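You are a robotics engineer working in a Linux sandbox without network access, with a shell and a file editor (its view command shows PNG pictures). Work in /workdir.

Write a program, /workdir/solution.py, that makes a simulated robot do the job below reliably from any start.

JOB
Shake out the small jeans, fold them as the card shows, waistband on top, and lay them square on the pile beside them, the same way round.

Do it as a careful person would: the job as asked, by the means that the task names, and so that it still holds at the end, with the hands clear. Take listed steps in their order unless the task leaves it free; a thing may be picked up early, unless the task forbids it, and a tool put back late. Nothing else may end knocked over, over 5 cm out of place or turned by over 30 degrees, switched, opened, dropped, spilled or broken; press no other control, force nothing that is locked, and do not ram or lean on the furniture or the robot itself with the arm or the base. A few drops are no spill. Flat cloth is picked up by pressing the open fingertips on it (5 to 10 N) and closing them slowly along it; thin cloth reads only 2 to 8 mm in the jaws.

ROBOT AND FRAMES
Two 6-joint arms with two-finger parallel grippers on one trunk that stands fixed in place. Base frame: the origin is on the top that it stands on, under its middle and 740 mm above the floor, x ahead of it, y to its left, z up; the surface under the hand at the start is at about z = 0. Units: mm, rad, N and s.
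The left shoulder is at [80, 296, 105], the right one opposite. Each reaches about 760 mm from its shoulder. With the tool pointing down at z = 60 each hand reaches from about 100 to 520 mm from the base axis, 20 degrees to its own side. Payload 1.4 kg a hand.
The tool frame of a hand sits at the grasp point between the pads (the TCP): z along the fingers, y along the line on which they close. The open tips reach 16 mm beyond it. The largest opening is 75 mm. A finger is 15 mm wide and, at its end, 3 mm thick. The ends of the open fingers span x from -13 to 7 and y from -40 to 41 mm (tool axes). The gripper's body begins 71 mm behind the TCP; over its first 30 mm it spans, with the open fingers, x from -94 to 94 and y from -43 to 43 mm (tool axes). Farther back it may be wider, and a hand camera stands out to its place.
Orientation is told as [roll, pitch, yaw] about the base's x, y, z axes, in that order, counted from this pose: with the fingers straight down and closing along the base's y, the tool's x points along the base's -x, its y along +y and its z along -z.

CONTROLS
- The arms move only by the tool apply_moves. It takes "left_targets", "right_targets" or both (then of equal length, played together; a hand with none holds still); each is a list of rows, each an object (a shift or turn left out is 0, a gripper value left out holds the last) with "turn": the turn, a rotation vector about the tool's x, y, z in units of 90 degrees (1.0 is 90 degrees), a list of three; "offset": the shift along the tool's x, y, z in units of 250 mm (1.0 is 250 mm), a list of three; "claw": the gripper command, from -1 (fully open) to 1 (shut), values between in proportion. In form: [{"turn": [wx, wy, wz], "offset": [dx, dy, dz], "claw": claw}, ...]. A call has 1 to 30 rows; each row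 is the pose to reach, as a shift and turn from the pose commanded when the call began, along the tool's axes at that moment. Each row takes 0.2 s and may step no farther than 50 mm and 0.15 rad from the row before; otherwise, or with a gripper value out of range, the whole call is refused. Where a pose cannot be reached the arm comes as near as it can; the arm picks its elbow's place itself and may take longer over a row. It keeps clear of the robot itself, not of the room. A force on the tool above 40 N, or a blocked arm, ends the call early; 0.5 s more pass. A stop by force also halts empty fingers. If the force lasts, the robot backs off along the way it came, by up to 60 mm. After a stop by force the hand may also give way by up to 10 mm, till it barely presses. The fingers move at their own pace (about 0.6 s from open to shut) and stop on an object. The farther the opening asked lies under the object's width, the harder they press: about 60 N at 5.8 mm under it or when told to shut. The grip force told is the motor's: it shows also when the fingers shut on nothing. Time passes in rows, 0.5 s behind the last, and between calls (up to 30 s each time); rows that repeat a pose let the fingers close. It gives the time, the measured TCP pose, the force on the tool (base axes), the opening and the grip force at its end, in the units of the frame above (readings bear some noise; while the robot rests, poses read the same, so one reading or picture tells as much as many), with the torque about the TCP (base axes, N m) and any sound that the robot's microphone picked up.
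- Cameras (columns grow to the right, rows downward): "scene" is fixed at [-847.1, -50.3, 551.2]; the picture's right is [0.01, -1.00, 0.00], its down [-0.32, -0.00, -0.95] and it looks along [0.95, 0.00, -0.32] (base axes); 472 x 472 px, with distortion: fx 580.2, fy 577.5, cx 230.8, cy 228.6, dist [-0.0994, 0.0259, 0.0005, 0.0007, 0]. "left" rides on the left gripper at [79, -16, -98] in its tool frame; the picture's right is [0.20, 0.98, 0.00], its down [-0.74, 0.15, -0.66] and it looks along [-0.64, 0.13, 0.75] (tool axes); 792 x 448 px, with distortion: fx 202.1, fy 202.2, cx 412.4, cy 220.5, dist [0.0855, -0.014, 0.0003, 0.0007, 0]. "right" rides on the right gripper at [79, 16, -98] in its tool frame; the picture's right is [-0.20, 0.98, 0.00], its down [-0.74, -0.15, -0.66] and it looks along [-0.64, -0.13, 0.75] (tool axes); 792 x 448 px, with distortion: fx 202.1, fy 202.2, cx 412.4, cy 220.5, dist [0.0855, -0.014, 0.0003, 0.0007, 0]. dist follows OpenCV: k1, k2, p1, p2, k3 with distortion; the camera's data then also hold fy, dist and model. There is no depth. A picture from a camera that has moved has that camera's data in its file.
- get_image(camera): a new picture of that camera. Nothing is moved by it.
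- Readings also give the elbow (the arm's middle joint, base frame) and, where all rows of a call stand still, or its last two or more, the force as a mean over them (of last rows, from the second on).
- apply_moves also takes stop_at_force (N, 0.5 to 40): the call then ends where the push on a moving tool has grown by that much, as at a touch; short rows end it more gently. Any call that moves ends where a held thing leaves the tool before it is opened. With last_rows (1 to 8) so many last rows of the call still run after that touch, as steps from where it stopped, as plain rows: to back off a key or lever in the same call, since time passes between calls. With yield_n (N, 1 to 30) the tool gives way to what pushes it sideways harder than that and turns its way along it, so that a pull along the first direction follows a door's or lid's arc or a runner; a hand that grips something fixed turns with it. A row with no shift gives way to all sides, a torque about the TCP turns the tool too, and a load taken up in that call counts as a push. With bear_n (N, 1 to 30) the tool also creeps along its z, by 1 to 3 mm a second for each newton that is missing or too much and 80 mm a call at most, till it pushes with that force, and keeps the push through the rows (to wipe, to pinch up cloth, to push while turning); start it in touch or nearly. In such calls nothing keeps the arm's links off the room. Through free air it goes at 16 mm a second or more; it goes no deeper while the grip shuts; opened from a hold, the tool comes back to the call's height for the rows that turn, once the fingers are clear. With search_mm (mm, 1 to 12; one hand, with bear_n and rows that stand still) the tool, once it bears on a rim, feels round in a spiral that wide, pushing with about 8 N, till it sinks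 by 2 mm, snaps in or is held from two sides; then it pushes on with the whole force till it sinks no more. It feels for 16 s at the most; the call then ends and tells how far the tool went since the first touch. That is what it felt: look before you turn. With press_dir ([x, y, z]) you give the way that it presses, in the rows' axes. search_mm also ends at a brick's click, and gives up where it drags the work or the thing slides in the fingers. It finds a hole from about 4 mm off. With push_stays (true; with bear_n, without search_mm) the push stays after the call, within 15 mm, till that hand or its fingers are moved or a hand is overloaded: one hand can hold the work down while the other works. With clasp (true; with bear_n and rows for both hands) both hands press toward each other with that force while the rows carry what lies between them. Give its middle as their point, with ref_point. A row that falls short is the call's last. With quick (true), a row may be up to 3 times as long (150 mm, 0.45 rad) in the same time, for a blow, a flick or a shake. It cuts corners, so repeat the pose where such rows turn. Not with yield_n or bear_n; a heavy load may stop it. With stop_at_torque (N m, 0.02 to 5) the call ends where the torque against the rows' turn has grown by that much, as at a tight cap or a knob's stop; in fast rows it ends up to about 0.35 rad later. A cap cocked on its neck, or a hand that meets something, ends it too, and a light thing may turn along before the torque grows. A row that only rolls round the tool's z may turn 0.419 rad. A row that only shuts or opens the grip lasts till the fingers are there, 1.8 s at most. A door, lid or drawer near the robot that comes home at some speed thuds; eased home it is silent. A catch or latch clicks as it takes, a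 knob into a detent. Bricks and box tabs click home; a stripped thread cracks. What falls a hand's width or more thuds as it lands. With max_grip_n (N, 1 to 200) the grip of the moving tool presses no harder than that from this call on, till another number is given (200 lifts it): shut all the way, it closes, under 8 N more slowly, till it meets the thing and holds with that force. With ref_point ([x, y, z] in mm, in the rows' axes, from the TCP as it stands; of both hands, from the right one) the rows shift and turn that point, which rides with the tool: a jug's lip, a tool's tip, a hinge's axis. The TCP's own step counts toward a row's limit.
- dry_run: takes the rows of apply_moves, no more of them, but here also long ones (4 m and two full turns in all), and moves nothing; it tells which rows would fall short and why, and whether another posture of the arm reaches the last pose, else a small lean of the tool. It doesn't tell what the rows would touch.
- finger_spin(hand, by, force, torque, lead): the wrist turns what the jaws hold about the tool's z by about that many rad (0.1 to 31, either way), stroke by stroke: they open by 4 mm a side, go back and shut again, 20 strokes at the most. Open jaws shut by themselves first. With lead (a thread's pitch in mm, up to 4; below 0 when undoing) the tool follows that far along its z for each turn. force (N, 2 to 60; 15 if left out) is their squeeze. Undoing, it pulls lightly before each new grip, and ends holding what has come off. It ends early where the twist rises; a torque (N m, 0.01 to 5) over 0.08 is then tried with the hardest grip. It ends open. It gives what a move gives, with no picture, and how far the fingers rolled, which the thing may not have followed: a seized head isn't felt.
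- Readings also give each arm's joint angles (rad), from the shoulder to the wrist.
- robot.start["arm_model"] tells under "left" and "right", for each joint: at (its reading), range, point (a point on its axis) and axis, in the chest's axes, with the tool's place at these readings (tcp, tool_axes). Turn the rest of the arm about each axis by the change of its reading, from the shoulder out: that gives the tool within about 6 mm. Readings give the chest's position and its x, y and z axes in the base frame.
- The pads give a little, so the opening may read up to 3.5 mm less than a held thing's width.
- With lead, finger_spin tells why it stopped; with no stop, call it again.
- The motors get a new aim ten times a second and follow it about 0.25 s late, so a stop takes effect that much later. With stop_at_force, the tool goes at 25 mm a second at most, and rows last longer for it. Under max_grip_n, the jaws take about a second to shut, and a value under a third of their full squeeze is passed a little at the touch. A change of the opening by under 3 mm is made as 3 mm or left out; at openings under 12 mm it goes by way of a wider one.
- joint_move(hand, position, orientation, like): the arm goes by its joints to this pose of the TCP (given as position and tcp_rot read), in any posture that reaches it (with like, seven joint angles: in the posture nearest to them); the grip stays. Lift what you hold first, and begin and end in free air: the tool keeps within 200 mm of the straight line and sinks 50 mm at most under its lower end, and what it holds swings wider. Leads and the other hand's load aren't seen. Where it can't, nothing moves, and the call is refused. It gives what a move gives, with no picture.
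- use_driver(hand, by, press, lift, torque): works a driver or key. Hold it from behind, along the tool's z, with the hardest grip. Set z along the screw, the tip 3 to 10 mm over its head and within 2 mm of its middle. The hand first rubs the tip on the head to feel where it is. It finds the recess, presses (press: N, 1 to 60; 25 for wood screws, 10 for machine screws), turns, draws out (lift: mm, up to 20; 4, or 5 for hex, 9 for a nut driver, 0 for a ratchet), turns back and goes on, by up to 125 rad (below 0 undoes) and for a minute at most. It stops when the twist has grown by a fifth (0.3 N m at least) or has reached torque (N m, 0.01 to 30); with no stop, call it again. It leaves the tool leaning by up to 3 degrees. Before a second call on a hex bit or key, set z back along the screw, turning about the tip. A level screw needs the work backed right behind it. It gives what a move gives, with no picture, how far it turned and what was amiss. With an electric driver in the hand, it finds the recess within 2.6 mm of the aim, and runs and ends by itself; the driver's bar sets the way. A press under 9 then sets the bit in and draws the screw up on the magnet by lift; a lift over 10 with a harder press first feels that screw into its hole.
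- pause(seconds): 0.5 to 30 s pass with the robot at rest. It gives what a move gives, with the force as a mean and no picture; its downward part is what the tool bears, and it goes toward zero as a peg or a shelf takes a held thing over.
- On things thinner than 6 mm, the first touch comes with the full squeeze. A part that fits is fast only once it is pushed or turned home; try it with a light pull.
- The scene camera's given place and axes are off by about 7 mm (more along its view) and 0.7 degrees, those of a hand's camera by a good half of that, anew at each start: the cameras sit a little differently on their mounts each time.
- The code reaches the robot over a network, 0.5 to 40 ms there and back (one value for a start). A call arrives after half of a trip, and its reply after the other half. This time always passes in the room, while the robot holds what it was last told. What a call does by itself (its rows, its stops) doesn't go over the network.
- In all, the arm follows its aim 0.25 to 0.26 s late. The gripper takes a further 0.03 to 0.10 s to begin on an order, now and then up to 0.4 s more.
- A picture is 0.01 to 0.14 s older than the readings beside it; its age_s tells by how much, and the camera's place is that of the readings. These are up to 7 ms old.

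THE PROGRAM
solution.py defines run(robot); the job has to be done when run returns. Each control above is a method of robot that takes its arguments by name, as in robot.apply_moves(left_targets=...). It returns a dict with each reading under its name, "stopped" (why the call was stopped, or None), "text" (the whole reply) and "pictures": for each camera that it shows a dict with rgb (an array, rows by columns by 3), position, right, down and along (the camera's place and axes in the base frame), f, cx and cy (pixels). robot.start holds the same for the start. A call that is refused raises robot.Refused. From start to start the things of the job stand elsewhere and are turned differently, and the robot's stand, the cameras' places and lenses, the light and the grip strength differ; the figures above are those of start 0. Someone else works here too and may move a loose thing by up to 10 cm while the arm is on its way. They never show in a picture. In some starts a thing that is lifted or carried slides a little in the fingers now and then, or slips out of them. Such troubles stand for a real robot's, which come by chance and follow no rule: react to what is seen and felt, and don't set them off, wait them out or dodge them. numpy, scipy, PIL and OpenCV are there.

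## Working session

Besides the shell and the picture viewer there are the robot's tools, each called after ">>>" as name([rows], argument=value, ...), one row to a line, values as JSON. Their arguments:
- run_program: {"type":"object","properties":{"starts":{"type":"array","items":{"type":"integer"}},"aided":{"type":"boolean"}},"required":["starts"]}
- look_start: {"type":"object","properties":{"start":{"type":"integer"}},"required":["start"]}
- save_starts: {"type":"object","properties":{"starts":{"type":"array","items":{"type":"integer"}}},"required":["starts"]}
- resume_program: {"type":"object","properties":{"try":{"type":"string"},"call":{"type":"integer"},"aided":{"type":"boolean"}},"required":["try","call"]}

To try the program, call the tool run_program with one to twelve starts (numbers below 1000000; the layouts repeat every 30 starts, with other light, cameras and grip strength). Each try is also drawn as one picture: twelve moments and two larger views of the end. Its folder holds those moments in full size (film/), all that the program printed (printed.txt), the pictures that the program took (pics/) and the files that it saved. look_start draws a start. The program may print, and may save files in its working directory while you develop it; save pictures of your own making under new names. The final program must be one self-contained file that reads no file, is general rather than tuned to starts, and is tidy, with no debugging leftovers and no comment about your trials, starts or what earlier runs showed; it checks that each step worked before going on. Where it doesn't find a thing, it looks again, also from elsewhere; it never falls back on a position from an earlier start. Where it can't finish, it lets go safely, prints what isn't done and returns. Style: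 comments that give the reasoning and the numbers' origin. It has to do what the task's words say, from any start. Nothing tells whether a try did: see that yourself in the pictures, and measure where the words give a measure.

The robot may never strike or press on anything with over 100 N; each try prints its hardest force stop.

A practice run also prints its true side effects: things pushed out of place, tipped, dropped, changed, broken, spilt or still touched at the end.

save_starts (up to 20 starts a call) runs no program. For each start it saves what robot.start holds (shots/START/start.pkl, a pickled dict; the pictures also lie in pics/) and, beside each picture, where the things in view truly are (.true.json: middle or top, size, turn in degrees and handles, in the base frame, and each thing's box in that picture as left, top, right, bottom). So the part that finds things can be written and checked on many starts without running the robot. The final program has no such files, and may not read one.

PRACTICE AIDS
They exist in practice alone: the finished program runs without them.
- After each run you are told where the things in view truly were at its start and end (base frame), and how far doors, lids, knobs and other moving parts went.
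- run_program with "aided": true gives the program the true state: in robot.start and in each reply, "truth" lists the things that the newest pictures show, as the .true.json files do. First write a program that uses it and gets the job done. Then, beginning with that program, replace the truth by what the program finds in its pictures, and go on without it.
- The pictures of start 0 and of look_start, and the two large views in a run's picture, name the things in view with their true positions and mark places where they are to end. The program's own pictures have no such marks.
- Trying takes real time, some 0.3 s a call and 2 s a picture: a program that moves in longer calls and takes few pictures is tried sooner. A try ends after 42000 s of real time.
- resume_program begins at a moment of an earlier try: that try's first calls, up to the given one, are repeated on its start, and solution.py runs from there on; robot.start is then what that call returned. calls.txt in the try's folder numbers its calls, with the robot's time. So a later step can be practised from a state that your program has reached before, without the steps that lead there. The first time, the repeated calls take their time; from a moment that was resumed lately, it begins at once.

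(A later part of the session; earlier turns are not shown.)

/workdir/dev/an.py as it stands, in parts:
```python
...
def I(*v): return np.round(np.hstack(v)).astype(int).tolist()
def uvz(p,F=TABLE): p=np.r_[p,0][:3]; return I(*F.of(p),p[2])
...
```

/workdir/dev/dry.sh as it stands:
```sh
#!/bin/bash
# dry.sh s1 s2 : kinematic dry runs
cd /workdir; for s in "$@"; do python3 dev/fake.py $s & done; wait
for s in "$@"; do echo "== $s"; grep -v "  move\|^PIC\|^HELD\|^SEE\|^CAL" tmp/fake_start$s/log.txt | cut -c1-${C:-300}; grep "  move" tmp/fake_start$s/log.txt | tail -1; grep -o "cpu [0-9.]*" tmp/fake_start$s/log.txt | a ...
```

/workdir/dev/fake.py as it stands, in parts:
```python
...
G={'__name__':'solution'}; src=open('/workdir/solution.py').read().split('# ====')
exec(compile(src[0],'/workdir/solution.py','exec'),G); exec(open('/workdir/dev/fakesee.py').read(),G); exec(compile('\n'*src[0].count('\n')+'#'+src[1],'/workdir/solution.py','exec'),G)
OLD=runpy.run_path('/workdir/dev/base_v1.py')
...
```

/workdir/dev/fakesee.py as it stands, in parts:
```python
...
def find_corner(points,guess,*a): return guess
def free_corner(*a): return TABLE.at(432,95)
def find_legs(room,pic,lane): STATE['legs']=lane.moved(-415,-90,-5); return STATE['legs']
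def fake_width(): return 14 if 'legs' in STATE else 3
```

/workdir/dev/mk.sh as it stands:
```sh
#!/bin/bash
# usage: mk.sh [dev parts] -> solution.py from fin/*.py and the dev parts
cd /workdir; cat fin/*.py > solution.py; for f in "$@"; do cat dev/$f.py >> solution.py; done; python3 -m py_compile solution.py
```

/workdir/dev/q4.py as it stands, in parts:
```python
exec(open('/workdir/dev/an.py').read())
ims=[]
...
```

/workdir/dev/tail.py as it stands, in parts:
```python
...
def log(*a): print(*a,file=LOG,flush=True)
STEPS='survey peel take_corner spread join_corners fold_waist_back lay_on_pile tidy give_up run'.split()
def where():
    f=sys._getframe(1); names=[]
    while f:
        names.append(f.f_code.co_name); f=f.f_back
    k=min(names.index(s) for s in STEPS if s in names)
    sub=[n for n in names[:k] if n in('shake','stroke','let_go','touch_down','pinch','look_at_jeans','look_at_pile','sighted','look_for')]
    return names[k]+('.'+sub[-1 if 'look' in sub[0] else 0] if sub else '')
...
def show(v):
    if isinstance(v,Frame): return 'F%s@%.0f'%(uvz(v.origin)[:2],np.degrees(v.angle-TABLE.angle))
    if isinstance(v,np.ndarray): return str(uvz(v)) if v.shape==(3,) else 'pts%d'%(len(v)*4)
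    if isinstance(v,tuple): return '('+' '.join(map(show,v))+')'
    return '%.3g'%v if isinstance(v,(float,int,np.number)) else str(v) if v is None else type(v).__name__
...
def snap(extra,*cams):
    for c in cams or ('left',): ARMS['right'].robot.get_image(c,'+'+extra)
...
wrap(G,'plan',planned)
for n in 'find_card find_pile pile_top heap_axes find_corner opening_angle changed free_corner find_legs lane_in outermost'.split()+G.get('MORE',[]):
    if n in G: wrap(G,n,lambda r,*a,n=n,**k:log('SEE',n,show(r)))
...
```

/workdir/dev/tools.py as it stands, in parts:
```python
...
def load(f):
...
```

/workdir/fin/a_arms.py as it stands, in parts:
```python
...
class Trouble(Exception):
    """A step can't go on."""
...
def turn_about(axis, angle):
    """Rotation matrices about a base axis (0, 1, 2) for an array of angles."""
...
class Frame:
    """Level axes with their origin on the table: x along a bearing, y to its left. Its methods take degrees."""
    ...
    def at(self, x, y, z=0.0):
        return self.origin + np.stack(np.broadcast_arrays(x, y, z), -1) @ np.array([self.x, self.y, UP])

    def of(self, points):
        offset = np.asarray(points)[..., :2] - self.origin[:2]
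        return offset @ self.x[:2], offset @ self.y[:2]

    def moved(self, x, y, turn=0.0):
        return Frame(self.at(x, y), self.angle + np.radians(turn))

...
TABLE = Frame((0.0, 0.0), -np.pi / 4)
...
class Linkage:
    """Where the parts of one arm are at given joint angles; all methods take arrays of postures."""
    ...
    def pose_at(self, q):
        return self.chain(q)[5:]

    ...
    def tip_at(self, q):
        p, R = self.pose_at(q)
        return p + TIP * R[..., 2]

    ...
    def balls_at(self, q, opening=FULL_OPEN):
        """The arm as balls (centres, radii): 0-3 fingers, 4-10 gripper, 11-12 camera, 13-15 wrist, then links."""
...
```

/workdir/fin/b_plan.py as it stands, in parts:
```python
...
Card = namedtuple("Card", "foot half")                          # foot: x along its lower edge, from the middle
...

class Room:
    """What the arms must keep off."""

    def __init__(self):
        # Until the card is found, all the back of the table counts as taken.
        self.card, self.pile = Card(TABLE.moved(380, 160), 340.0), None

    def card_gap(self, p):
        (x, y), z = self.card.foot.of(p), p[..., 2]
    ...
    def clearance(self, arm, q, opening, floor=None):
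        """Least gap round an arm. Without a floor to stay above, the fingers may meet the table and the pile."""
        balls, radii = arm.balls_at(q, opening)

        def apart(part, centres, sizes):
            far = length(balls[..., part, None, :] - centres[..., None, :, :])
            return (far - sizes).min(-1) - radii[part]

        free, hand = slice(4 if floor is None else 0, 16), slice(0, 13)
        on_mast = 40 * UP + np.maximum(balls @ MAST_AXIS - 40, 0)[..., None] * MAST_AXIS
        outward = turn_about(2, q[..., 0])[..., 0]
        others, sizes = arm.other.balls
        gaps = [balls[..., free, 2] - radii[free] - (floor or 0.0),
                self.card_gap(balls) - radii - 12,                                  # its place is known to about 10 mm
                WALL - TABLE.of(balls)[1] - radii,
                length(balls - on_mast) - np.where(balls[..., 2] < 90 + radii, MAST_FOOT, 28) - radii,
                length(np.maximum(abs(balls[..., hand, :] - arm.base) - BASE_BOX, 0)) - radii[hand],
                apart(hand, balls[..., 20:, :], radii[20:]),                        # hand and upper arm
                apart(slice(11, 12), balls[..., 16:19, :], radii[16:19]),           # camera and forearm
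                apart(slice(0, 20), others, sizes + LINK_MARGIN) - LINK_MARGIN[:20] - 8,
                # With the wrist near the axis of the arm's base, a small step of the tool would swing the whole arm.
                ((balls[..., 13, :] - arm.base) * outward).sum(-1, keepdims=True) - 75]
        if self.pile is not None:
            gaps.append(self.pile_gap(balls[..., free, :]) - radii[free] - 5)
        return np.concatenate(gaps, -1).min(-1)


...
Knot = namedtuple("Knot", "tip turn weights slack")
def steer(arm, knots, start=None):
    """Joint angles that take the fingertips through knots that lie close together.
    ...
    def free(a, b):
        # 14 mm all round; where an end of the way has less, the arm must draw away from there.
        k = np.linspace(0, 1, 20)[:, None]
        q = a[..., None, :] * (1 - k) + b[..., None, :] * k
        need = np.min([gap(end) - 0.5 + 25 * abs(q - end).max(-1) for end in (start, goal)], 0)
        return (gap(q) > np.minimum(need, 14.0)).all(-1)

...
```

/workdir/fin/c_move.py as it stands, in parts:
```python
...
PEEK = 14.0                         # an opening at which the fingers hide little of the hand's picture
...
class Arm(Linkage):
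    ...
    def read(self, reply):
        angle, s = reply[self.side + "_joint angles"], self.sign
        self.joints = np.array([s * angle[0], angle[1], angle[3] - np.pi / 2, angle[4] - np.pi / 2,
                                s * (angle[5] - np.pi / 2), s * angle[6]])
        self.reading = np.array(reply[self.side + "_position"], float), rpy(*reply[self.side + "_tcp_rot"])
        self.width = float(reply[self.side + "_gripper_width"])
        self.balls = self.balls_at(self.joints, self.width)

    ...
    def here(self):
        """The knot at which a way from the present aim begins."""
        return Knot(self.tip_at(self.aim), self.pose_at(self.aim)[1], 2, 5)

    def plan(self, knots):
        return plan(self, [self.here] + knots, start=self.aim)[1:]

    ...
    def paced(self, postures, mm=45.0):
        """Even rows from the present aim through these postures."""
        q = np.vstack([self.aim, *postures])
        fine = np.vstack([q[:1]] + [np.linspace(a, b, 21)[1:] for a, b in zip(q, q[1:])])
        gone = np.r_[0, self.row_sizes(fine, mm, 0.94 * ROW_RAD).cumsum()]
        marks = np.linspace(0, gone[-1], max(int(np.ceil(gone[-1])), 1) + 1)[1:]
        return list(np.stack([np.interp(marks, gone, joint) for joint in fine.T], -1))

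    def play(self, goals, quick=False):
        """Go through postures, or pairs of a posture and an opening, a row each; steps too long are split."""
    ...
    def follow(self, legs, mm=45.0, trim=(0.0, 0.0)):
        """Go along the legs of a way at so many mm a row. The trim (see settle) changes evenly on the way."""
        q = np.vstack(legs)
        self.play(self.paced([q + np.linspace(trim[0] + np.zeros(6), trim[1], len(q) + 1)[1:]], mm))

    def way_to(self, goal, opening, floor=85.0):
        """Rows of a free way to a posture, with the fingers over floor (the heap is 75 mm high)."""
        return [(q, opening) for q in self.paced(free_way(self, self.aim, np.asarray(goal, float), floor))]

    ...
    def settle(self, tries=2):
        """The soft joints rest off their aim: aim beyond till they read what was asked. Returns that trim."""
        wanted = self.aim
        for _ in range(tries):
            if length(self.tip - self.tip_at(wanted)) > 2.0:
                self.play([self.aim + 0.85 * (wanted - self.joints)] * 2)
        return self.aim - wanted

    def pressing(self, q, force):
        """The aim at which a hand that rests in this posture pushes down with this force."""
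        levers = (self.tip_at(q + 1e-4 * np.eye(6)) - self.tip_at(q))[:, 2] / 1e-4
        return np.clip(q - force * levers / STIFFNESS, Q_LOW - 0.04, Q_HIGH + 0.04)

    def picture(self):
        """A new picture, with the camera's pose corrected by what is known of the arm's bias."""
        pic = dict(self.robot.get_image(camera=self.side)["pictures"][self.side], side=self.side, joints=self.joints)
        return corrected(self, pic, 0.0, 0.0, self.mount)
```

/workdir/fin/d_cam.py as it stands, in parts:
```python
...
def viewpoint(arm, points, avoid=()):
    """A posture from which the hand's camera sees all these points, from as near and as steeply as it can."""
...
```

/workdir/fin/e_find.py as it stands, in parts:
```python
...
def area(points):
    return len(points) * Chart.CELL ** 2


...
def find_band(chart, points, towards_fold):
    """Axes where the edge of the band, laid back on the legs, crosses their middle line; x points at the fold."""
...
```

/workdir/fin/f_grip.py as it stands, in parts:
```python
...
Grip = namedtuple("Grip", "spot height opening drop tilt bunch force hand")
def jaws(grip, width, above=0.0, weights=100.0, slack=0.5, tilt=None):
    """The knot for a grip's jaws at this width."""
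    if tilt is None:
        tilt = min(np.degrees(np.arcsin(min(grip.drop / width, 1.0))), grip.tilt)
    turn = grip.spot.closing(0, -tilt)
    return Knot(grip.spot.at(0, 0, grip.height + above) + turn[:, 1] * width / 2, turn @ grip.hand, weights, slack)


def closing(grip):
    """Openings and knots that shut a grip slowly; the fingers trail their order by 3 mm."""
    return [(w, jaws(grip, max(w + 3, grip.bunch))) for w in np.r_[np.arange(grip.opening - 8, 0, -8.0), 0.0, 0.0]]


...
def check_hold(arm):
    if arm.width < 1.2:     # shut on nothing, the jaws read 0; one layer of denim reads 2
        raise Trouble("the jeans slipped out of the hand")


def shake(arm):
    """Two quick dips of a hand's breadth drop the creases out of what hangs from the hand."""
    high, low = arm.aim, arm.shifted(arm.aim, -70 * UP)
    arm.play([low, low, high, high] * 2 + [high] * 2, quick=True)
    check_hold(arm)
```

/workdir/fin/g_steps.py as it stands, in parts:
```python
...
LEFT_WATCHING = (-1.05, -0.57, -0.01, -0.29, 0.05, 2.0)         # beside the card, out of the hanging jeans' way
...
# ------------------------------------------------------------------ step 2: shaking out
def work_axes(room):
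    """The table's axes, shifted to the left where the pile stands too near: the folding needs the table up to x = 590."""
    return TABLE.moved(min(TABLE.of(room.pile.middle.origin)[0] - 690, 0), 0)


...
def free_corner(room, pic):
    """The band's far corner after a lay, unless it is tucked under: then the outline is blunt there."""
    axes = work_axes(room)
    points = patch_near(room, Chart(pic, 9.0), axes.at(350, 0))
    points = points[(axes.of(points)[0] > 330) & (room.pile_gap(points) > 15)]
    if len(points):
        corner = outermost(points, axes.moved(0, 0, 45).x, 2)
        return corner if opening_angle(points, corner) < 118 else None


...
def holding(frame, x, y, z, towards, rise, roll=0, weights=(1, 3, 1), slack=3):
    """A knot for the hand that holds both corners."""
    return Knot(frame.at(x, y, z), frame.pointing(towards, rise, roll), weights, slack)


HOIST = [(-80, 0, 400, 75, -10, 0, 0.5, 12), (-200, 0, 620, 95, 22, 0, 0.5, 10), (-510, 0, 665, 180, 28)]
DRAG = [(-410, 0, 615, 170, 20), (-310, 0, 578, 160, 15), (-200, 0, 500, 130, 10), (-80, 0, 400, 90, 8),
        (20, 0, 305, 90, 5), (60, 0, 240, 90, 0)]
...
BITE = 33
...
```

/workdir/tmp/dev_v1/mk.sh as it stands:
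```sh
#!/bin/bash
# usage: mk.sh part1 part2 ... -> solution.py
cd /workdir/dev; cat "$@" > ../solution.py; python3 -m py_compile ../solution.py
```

View /workdir/tmp/a.png

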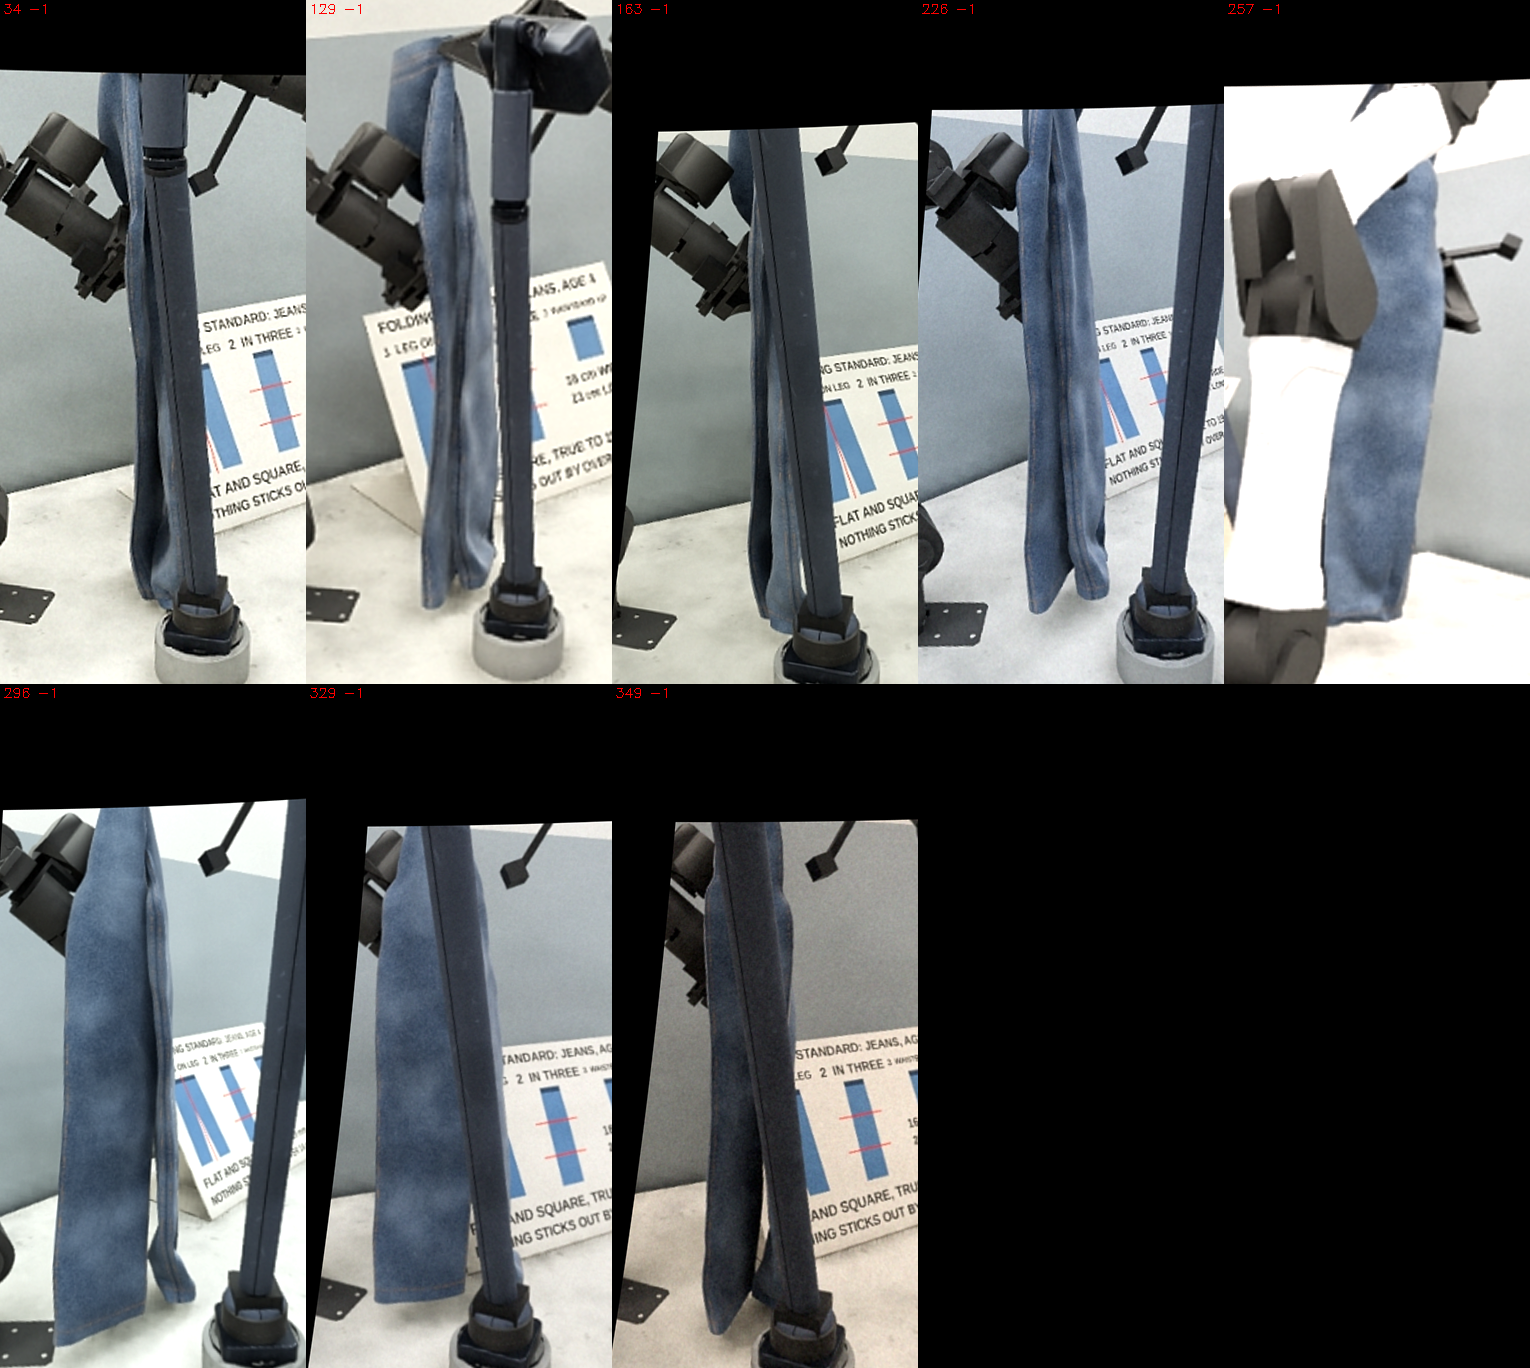

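```bash
cd /workdir && python3 - <<'E'
s=open('dev/tail.py').read()
s=s.replace("join_corners fold_waist_back lay_on_pile tidy give_up run","join_corners halve draw_out fold_waist_back lay_on_pile tidy after_run give_up run").replace("lane_in outermost'","lane_in outermost find_band'")
open('dev/tail.py','w').write(s)
s=open('dev/fakesee.py').read()
s=s.replace("TABLE.at(432,95)","work_axes(a[0]).at(508,46)").replace("return STATE['legs']\n","return STATE['legs'],140.\n").replace("def fake_width(): return 14 if 'legs' in STATE else 3","""def find_band(*a): return STATE['legs'].moved(192,78)
def fake_width(): return 14 if 'legs' in STATE else 7 if 'join' in where() else 3""")
open('dev/fakesee.py','w').write(s)
E
cat > dev/x3.py <<'E'
LEAN=(42,30)[N%2]; BITE=(30,36)[N//2%2]; log('PAR lean',LEAN,'bite',BITE)
_H,_D=HOIST,DRAG; STATE['drags']=0
def set_az():
    az=(0,15)[(N//4+STATE['drags'])%2]; STATE['az']=az
    HOIST[:]=HOIST[:2]+[(-510,0,665,180+az,28)]; DRAG[:3]=[(-410,0,615,170+az,20),(-310,0,578,160+az,15),(-200,0,500,130+az/2,10)]
def draw_out(arm, lane):
    away = [Knot(arm.here.tip + TABLE.at(-30, -8, 100), TABLE.closing(95, -15) @ turn_about(1, np.radians(-27)), 0.5, 8)]
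    for widest in (0, 150, 155, 170):
        set_az(); STATE['drags']+=1
        arm.follow(arm.plan(away + [holding(lane, *k) for k in HOIST]))
        shake(arm)
        way, away = arm.plan([holding(lane, *k) for k in DRAG]), []
        trim = arm.settle(1)
        arm.follow(way, 36, (trim, 0.5 * trim))
        check_hold(arm)
        legs, width = find_legs(arm.room, arm.other.picture(), lane); log('DRAG',STATE['az'],show(legs),width)
        if width < widest:
            return legs, 0.5 * trim
    raise Trouble("the legs would not lie on each other")
def after_run():
    a=ARMS['right']; p=a.room.pile; v=viewpoint(a,p.middle.area((-150,150),(-125,125),100)); a.play(a.way_to(v,PEEK,150.)); a.picture(); snap('side'); log('END',REC[-1]['truth'])
    turn=p.middle.closing(0)@turn_about(1,np.radians(-35)); first=True
    for x,y in ((-50,-62),(100,-45),(95,45)):
        ks=[Knot(p.middle.at(x,y,p.top+z),turn,0.5,1) for z in (85,36)]
        way=plan(a,ks) if first else a.plan(ks)
        a.play((a.way_to(way[0][-1],25,140.) if first else [(q,25) for q in a.paced(way[:1])])+a.paced(way[1:],20)+[a.pressing(way[1][-1],5)]*3); first=False; snap('pat')
        a.play(a.paced([way[0][-1]],25)); snap('up')
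    a.play(a.way_to(v,PEEK,150.)); a.picture(); snap('side'); log('END',REC[-1]['truth'])
E
dev/mk.sh tail x3 && C=260 dev/dry.sh 210 3 | grep -v "plan spread\|plan join"
```

```text
== 210
PAR lean 30 bite 36
  plan peel.pinch gap [26] tip [0, 0, 0, 0, 0, 0, 1, 0, 0] turn ['3/2/4', '0/0/0', '0/0/0', '0/0/0', '1/0/1', '19/32/37', '20/19/27', '2/8/9', '6/2/7']
  plan take_corner.pinch gap [30] tip [0, 0, 0, 0, 0, 0, 0, 0] turn ['3/3/4', '0/0/0', '0/0/0', '1/1/1', '0/0/0', '7/4/6', '11/9/12', '12/6/13']
  plan draw_out gap [21] tip [0, 0, 0, 0, 0] turn ['3/1/3', '9/10/10', '8/9/9', '3/8/7', '7/14/15']
  plan draw_out gap [40] tip [0, 0, 0, 0, 0, 0, 0] turn ['2/1/2', '2/7/7', '3/15/15', '2/6/6', '6/9/11', '2/1/2', '3/3/4']
DRAG 15 F[50, 48]@-13 140.0
  plan draw_out gap [24] tip [0, 0, 0, 0] turn ['3/3/4', '11/10/15', '4/8/8', '6/9/9']
  plan draw_out gap [43] tip [0, 0, 0, 0, 0, 0, 0] turn ['1/1/1', '1/2/2', '3/6/6', '1/2/2', '2/7/7', '3/1/3', '2/3/3']
DRAG 0 F[50, 48]@-13 140.0
  plan fold_waist_back gap [10] tip [0, 0, 0, 0, 0, 0, 0, 0] turn ['1/1/1', '9/7/11', '11/6/11', '6/3/7', '7/7/8', '8/9/8', '5/11/10', '6/15/14']
  plan fold_waist_back gap [19] tip [0, 0, 0, 0] turn ['3/4/4', '2/3/3', '0/3/3', '3/2/3']
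  plan lay_on_pile.pinch gap [7] tip [0, 0, 0, 0, 0, 0, 0, 0, 0, 0, 0, 0, 0, 0, 0, 0, 0] turn ['2/1/2', '2/1/2', '4/4/4', '8/6/9', '3/4/4', '3/4/5', '1/6/6', '12/1/12', '12/4/13', '2/1/2', '2/1/2', '9/3/10', '14/10/17', '13/17/21', '16/18/24', '21/19/28', '28/
END {'name': 'small jeans', 'centre': [211.0, -97.0, 19.0], 'corners': [[54.0, -6.0, 20.0], [241.0, -387.0, 9.0], [337.0, -345.0, 9.0], [260.0, 21.0, 30.0]], 'top_z': 74.0, 'own_corners': [[241.0, -387.0, 9.0], [308.0, -116.0, 5.0], [297.0, -121.0, 8.0], [198.
  plan after_run gap [63] tip [0, 0] turn ['3/1/3', '3/1/3']
  plan after_run gap [55] tip [0, 0, 0] turn ['1/2/2', '6/8/10', '2/5/5']
  plan after_run gap [87] tip [0, 0, 0] turn ['1/1/1', '3/5/5', '6/4/5']
END {'name': 'small jeans', 'centre': [211.0, -97.0, 19.0], 'corners': [[54.0, -6.0, 20.0], [241.0, -387.0, 9.0], [337.0, -345.0, 9.0], [260.0, 21.0, 30.0]], 'top_z': 74.0, 'own_corners': [[241.0, -387.0, 9.0], [308.0, -116.0, 5.0], [297.0, -121.0, 8.0], [198.
  move after_run r 8 t 155.7 cpu 0.0 wall 46 tip [595, 128, 337] err [0, 0, 0] F [0, 0, 0] w 14.0 
cpu 45.4
== 3
PAR lean 42 bite 30
  plan peel.pinch gap [8] tip [0, 0, 0, 0, 0, 0, 1, 0, 0] turn ['4/1/4', '0/0/0', '1/0/1', '1/1/1', '1/0/1', '28/26/38', '21/11/24', '4/6/7', '6/1/6']
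  plan take_corner.pinch gap [22] tip [0, 0, 0, 0, 0, 0, 0, 0] turn ['3/2/4', '0/0/0', '0/0/0', '0/1/1', '0/0/0', '7/4/6', '10/8/12', '14/5/14']
  plan draw_out gap [21] tip [0, 0, 0, 0, 0] turn ['3/1/3', '8/10/10', '7/10/10', '1/5/5', '3/8/7']
  plan draw_out gap [67] tip [0, 0, 0, 0, 0, 0, 0] turn ['1/1/1', '4/3/5', '3/12/12', '2/9/9', '4/8/9', '4/1/4', '6/2/6']
DRAG 0 F[97, 42]@-16 140.0
  plan draw_out gap [30] tip [0, 0, 0, 0] turn ['2/3/3', '15/12/19', '5/8/9', '6/13/13']
  plan draw_out gap [67] tip [1, 0, 0, 0, 0, 0, 0] turn ['2/1/2', '2/12/12', '4/24/24', '4/14/14', '5/9/10', '4/1/4', '6/2/6']
DRAG 15 F[97, 42]@-16 140.0
  plan fold_waist_back gap [11] tip [0, 0, 0, 0, 0, 0, 0, 0] turn ['2/2/2', '3/7/7', '7/5/7', '6/3/6', '8/5/8', '9/7/8', '6/9/10', '13/14/18']
  plan fold_waist_back gap [19] tip [0, 0, 0, 0] turn ['1/5/4', '2/6/6', '5/12/12', '6/12/11']
  plan lay_on_pile.pinch gap [6] tip [0, 0, 0, 0, 0, 0, 0, 0, 0, 0, 0, 0, 0, 0, 0, 0, 0] turn ['3/4/5', '8/6/10', '8/12/10', '3/5/4', '4/3/5', '6/4/7', '2/6/7', '8/1/8', '10/3/10', '1/1/1', '0/1/0', '5/1/5', '9/5/10', '10/4/11', '12/4/13', '16/6/17', '20/8/20'
END {'name': 'small jeans', 'centre': [235.0, -140.0, 19.0], 'corners': [[75.0, -53.0, 20.0], [274.0, -428.0, 10.0], [368.0, -383.0, 9.0], [280.0, -20.0, 30.0]], 'top_z': 74.0, 'own_corners': [[274.0, -428.0, 10.0], [332.0, -155.0, 5.0], [322.0, -161.0, 8.0], 
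  plan after_run gap [62] tip [0, 0] turn ['3/1/3', '2/1/2']
  plan after_run gap [53] tip [0, 0, 0] turn ['1/2/2', '6/8/10', '3/5/5']
  plan after_run gap [87] tip [0, 0, 0] turn ['1/1/1', '4/4/4', '7/3/6']
END {'name': 'small jeans', 'centre': [235.0, -140.0, 19.0], 'corners': [[75.0, -53.0, 20.0], [274.0, -428.0, 10.0], [368.0, -383.0, 9.0], [280.0, -20.0, 30.0]], 'top_z': 74.0, 'own_corners': [[274.0, -428.0, 10.0], [332.0, -155.0, 5.0], [322.0, -161.0, 8.0], 
  move after_run r 8 t 153.1 cpu 0.0 wall 43 tip [624, 114, 392] err [0, 0, 0] F [1, -1, 0] w 14.0 
cpu 42.2
```

```bash
cd /workdir && cat > dev/q6.py <<'E'
exec(open('/workdir/dev/an.py').read())
src=open('/workdir/fin/b_plan.py').read(); exec(src[src.index('class Room'):src.index('# ---',src.index('class Room'))].replace('class Room','class Room2').replace('return np.concatenate(gaps, -1).min(-1)','return [(int(g.min()),int(g.argmin())) for g in gaps]'))
a=Linkage('right'); a.other=Linkage('left'); a.other.balls=a.other.balls_at(np.array(LEFT_WATCHING)); a.room=Room(); r2=Room2()
for legs,cv in ((TABLE.moved(50,48,-13),240),(TABLE.moved(97,42,-16),176),(TABLE.moved(100,48,-13),240)):
  a.room.card=r2.card=Card(TABLE.moved(380,cv),230)
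  for lean in (20,25,30,36,42,48):
    g=Grip(legs.moved(225,78,180),20,75.,12,15,22,9,turn_about(1,np.radians(-lean))); out=[]
    for w in (75,45,22):
        k=jaws(g,w); q0=steer(a,[k])[0]
        q=least_squares(lambda q:np.r_[a.tip_at(q)-k.tip,100*(a.pose_at(q)[1]-k.turn).ravel()],q0).x
        out.append([(i,)+v for i,v in enumerate(r2.clearance(a,q,12.)) if v[0]<25])
    print(uvz(g.spot.origin),lean,q.round(2),out)
E
python3 dev/q6.py; grep -h "would meet" runs/028_start296/log.txt | cut -c1-250; grep -h "plan lay_on" runs/028_start296/log.txt | cut -c1-200
```

```text
[287, 73, 0] 20 [ 0.9 -0.1  0.8 -0.9  0.3  0.3] [[(4, 10, 11)], [(4, 5, 11)], [(4, 3, 11)]]
[287, 73, 0] 25 [ 0.9 -0.2  0.8 -1.   0.4  0.2] [[(4, 2, 11)], [(4, -2, 11)], [(4, -4, 11)]]
[287, 73, 0] 30 [ 1.  -0.3  0.9 -1.1  0.4  0.2] [[(4, -2, 11)], [(4, -8, 11)], [(4, -9, 11)]]
[287, 73, 0] 36 [ 1.  -0.4  1.  -1.2  0.5  0.2] [[(4, -7, 11)], [(4, -15, 11)], [(4, -12, 11)]]
[287, 73, 0] 42 [ 1.  -0.5  1.1 -1.3  0.5  0.2] [[(0, 19, 7), (4, -11, 11)], [(0, 17, 7), (4, -19, 11)], [(0, 20, 7), (4, -13, 11)]]
[287, 73, 0] 48 [ 1.1 -0.6  1.2 -1.4  0.5  0.2] [[(0, 4, 7), (4, -14, 11)], [(0, 2, 7), (4, -19, 11)], [(0, 5, 7), (4, -13, 11)]]
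[335, 55, 0] 20 [ 0.7 -0.2  0.8 -0.9  0.3  0.1] [[(4, 9, 11)], [(4, 12, 11)], [(4, 18, 11)]]
[335, 55, 0] 25 [ 0.7 -0.3  0.9 -1.   0.3  0.1] [[(4, 3, 11)], [(4, 7, 11)], [(4, 12, 11)]]
[335, 55, 0] 30 [ 0.7 -0.4  1.  -1.1  0.3  0.1] [[(4, 0, 11)], [(4, 3, 11)], [(4, 9, 11)]]
[335, 55, 0] 36 [ 0.7 -0.5  1.1 -1.2  0.3  0.1] [[(4, -4, 11)], [(4, 0, 11)], [(4, 6, 11)]]
[335, 55, 0] 42 [ 0.8 -0.6  1.2 -1.3  0.4  0. ] [[(0, 19, 7), (4, -6, 11)], [(0, 17, 7), (4, 0, 11)], [(0, 20, 7), (4, 4, 11)]]
[335, 55, 0] 48 [ 0.8 -0.7  1.3 -1.4  0.4 -0. ] [[(0, 4, 7), (4, -7, 11)], [(0, 2, 7), (4, 0, 11)], [(0, 5, 7), (4, 4, 11)]]
[337, 73, 0] 20 [ 0.7 -0.1  0.8 -1.   0.3  0.1] [[(4, 23, 11)], [], []]
[337, 73, 0] 25 [ 0.7 -0.2  0.9 -1.1  0.3  0. ] [[(4, 18, 11)], [(4, 22, 11)], []]
[337, 73, 0] 30 [ 0.7 -0.3  1.  -1.1  0.3  0. ] [[(4, 14, 11)], [(4, 19, 11)], []]
[337, 73, 0] 36 [ 0.7 -0.4  1.1 -1.3  0.3 -0. ] [[(4, 11, 11)], [(4, 16, 11)], [(4, 22, 11)]]
[337, 73, 0] 42 [ 0.7 -0.5  1.2 -1.4  0.3 -0.1] [[(0, 19, 7), (4, 8, 11)], [(0, 17, 7), (4, 15, 11)], [(0, 20, 7), (4, 21, 11)]]
[337, 73, 0] 48 [ 0.7 -0.6  1.3 -1.5  0.3 -0.1] [[(0, 4, 7), (4, 8, 11)], [(0, 2, 7), (4, 15, 11)], [(0, 5, 7), (4, 21, 11)]]
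  move lay_on_pile.stroke r 11 t 172.8 cpu 0.0 wall 2201 tip [311, 52, 8] err [-4, 25, 14] F [0, 1, 6] w 18.1  right hand out of reach, approached as far as the arm can: row 7 (row 7: the arm would meet the robot's body; short by 4.0 mm and 0.017 rad
  move lay_on_pile.stroke r 2 t 174.1 cpu 0.0 wall 2230 tip [316, 56, 13] err [1, 29, 19] F [-2, 0, 9] w 9.2  right hand out of reach, approached as far as the arm can: row 1 (row 1: the arm would meet the robot's body; short by 27.0 mm and 0.087 rad
  plan lay_on_pile.pinch gap [7] tip [0, 0, 0, 0, 0, 0, 0, 0, 0, 0, 0, 0, 0, 0, 0, 0, 0] turn ['2/1/1', '2/1/2', '4/4/4', '4/1/3', '6/2/6', '4/4/5', '1/6/6', '14/2/14', '16/4/17', '7/2/7', '4/1/4', '1
```

```bash
cd /workdir && cat > dev/q7.py <<'E'
exec(open('/workdir/dev/an.py').read())
import json
for st in range(30):
    T={}
    for c in('scene','left','right'):
        for t in json.load(open(f'/workdir/shots/{st}/pics/000_{c}.true.json'))['things']: T[t['name']]=t
    c=T['jeans folding card']; F=Frame(c['centre'],np.radians(c['yaw'])).moved(0,-96.5)
    print(st,uvz(F.at(-210,0))[:2],uvz(F.at(210,0))[:2],'v430',I(-F.of(TABLE.at(430,0))[1]),'v300',I(-F.of(TABLE.at(300,0))[1]),end=' | ' if st%2==0 else '\n')
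E
python3 dev/q7.py; for s in 34 129 163 226 257 296 349; do echo $s $(grep -h "^PAR\|SEE lane_in\|SEE find_legs" runs/028_start$s/log.txt); done
```

```text
0 [184, 243] [602, 199] v430 [216] v300 [229] | 1 [120, 242] [540, 234] v430 [236] v300 [238]
2 [96, 257] [516, 250] v430 [251] v300 [254] | 3 [52, 184] [471, 199] v430 [197] v300 [193]
4 [128, 227] [547, 256] v430 [248] v300 [239] | 5 [133, 263] [552, 234] v430 [242] v300 [251]
6 [97, 240] [516, 211] v430 [216] v300 [225] | 7 [267, 208] [687, 200] v430 [205] v300 [207]
8 [265, 258] [685, 265] v430 [260] v300 [258] | 9 [58, 258] [478, 266] v430 [265] v300 [263]
10 [102, 263] [522, 277] v430 [274] v300 [269] | 11 [270, 211] [689, 189] v430 [202] v300 [209]
12 [231, 280] [651, 280] v430 [280] v300 [280] | 13 [155, 218] [572, 269] v430 [250] v300 [234]
14 [137, 227] [557, 234] v430 [232] v300 [229] | 15 [65, 254] [479, 181] v430 [187] v300 [209]
16 [207, 274] [625, 238] v430 [254] v300 [265] | 17 [178, 259] [595, 207] v430 [226] v300 [242]
18 [168, 278] [588, 278] v430 [278] v300 [278] | 19 [54, 194] [471, 238] v430 [232] v300 [219]
20 [239, 209] [659, 223] v430 [215] v300 [211] | 21 [216, 192] [636, 192] v430 [192] v300 [192]
22 [224, 230] [643, 201] v430 [215] v300 [224] | 23 [289, 173] [698, 268] v430 [201] v300 [171]
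24 [235, 219] [653, 183] v430 [201] v300 [213] | 25 [197, 271] [616, 234] v430 [249] v300 [261]
26 [230, 227] [649, 256] v430 [240] v300 [231] | 27 [74, 267] [484, 179] v430 [187] v300 [214]
28 [64, 199] [478, 264] v430 [253] v300 [233] | 29 [51, 190] [469, 234] v430 [228] v300 [215]
34 PAR az 150 fold 0 SEE lane_in F[524, 80]@-8 SEE find_legs F[100, 69]@-21
129 PAR az 150 fold 1 SEE lane_in F[524, 80]@-8 SEE find_legs F[91, 44]@-13
163 PAR az 170 fold 1 SEE lane_in F[524, 80]@-8 SEE find_legs F[83, 53]@-9
226 PAR az 150 fold 1 SEE lane_in F[524, 80]@-8 SEE find_legs F[88, 53]@-10
257 PAR az 170 fold 2 SEE lane_in F[524, 80]@-8 SEE find_legs F[125, 48]@-14
296 PAR az 134 fold 2 SEE lane_in F[524, 80]@-8 SEE find_legs F[99, 22]@-13
349 PAR az 170 fold 2 SEE lane_in F[524, 80]@-8 SEE find_legs F[87, 51]@-14
```

```bash
cd /workdir && python3 - <<'E'
s=open('fin/g_steps.py').read()
s=s.replace('''def work_axes(room):
    """The table's axes, shifted to the left where the pile stands too near: the folding needs the table up to x = 590."""
    return TABLE.moved(min(TABLE.of(room.pile.middle.origin)[0] - 690, 0), 0)''','''def work_axes(room, needed=595):
    """The table's axes, shifted to the left if the pile leaves less than the needed stretch of x free."""
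    return TABLE.moved(min(TABLE.of(room.pile.middle.origin)[0] - room.pile.width / 2 - needed, 0), 0)''')
s=s.replace('''    axes = work_axes(room)
    clear = -room.card.foot.of(axes.at(300, 0))[1]
    start, band = axes.at(16, 150), axes.at(300, np.clip(clear - 100, 78, 111))''','''    axes = work_axes(room, 570)
    clear = -room.card.foot.of(axes.at(430, 0))[1]
    start, band = axes.at(16, 150), axes.at(300, np.clip(clear - 65, 120, 148))''')
open('fin/g_steps.py','w').write(s)
E
dev/mk.sh tail x3 && C=200 dev/dry.sh 210 27 | grep "PAR\|==\|lay_on\|fold\|peel\|join\|DRAG\|Err\|Trou"
```

```text
== 210
PAR lean 30 bite 36
  plan peel.pinch gap [26] tip [0, 0, 0, 0, 0, 0, 1, 0, 0] turn ['3/2/4', '0/0/0', '0/0/0', '0/0/0', '1/0/1', '19/32/37', '20/19/27', '2/8/9', '6/2/7']
  plan join_corners gap [22] tip [0, 0, 0] turn ['2/5/5', '2/3/4', '2/34/34']
  plan join_corners gap [50] tip [0, 0, 0] turn ['1/6/6', '0/13/13', '1/8/8']
DRAG 15 F[88, 59]@-5 140.0
DRAG 0 F[88, 59]@-5 140.0
  plan fold_waist_back gap [14] tip [0, 0, 0, 0, 0, 0, 0, 0] turn ['2/1/2', '10/8/13', '11/4/10', '6/4/7', '5/3/5', '6/6/4', '2/2/2', '6/1/6']
  plan fold_waist_back gap [19] tip [0, 0, 0, 0] turn ['0/2/2', '1/5/5', '3/9/9', '5/8/7']
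  plan lay_on_pile.pinch gap [18] tip [0, 0, 0, 0, 0, 0, 0, 0, 0, 0, 0, 0, 0, 0, 0, 0, 0] turn ['4/0/4', '0/0/0', '0/0/0', '1/0/1', '1/1/1', '3/3/3', '3/5/6', '16/2/16', '13/4/13', '3/1/3', '2/1/2', '
== 27
PAR lean 42 bite 30
  plan peel.pinch gap [23] tip [0, 0, 0, 0, 0, 0, 1, 1, 0] turn ['3/3/4', '0/0/0', '0/0/0', '0/0/0', '1/0/1', '22/30/37', '16/21/26', '3/9/9', '4/15/16']
  plan join_corners gap [44] tip [0, 0, 0] turn ['2/4/4', '0/4/4', '2/31/31']
  plan join_corners gap [51] tip [0, 0, 0] turn ['1/6/6', '0/17/17', '1/10/10']
DRAG 0 F[103, 51]@-11 140.0
DRAG 15 F[103, 51]@-11 140.0
  plan fold_waist_back gap [18] tip [0, 0, 0, 0, 0, 0, 0, 0] turn ['2/1/2', '6/10/10', '8/5/7', '5/3/6', '6/3/6', '7/6/6', '3/4/4', '9/4/10']
  plan fold_waist_back gap [18] tip [0, 0, 0, 0] turn ['0/3/3', '2/5/5', '4/12/12', '6/13/12']
  plan lay_on_pile.pinch gap [14] tip [0, 0, 0, 0, 0, 0, 0, 0, 0, 0, 0, 0, 0, 0, 0, 0, 0] turn ['4/0/4', '0/1/0', '0/0/0', '1/0/1', '1/2/2', '3/3/3', '1/6/6', '9/1/9', '8/4/9', '2/1/1', '3/1/3', '3/1/
```

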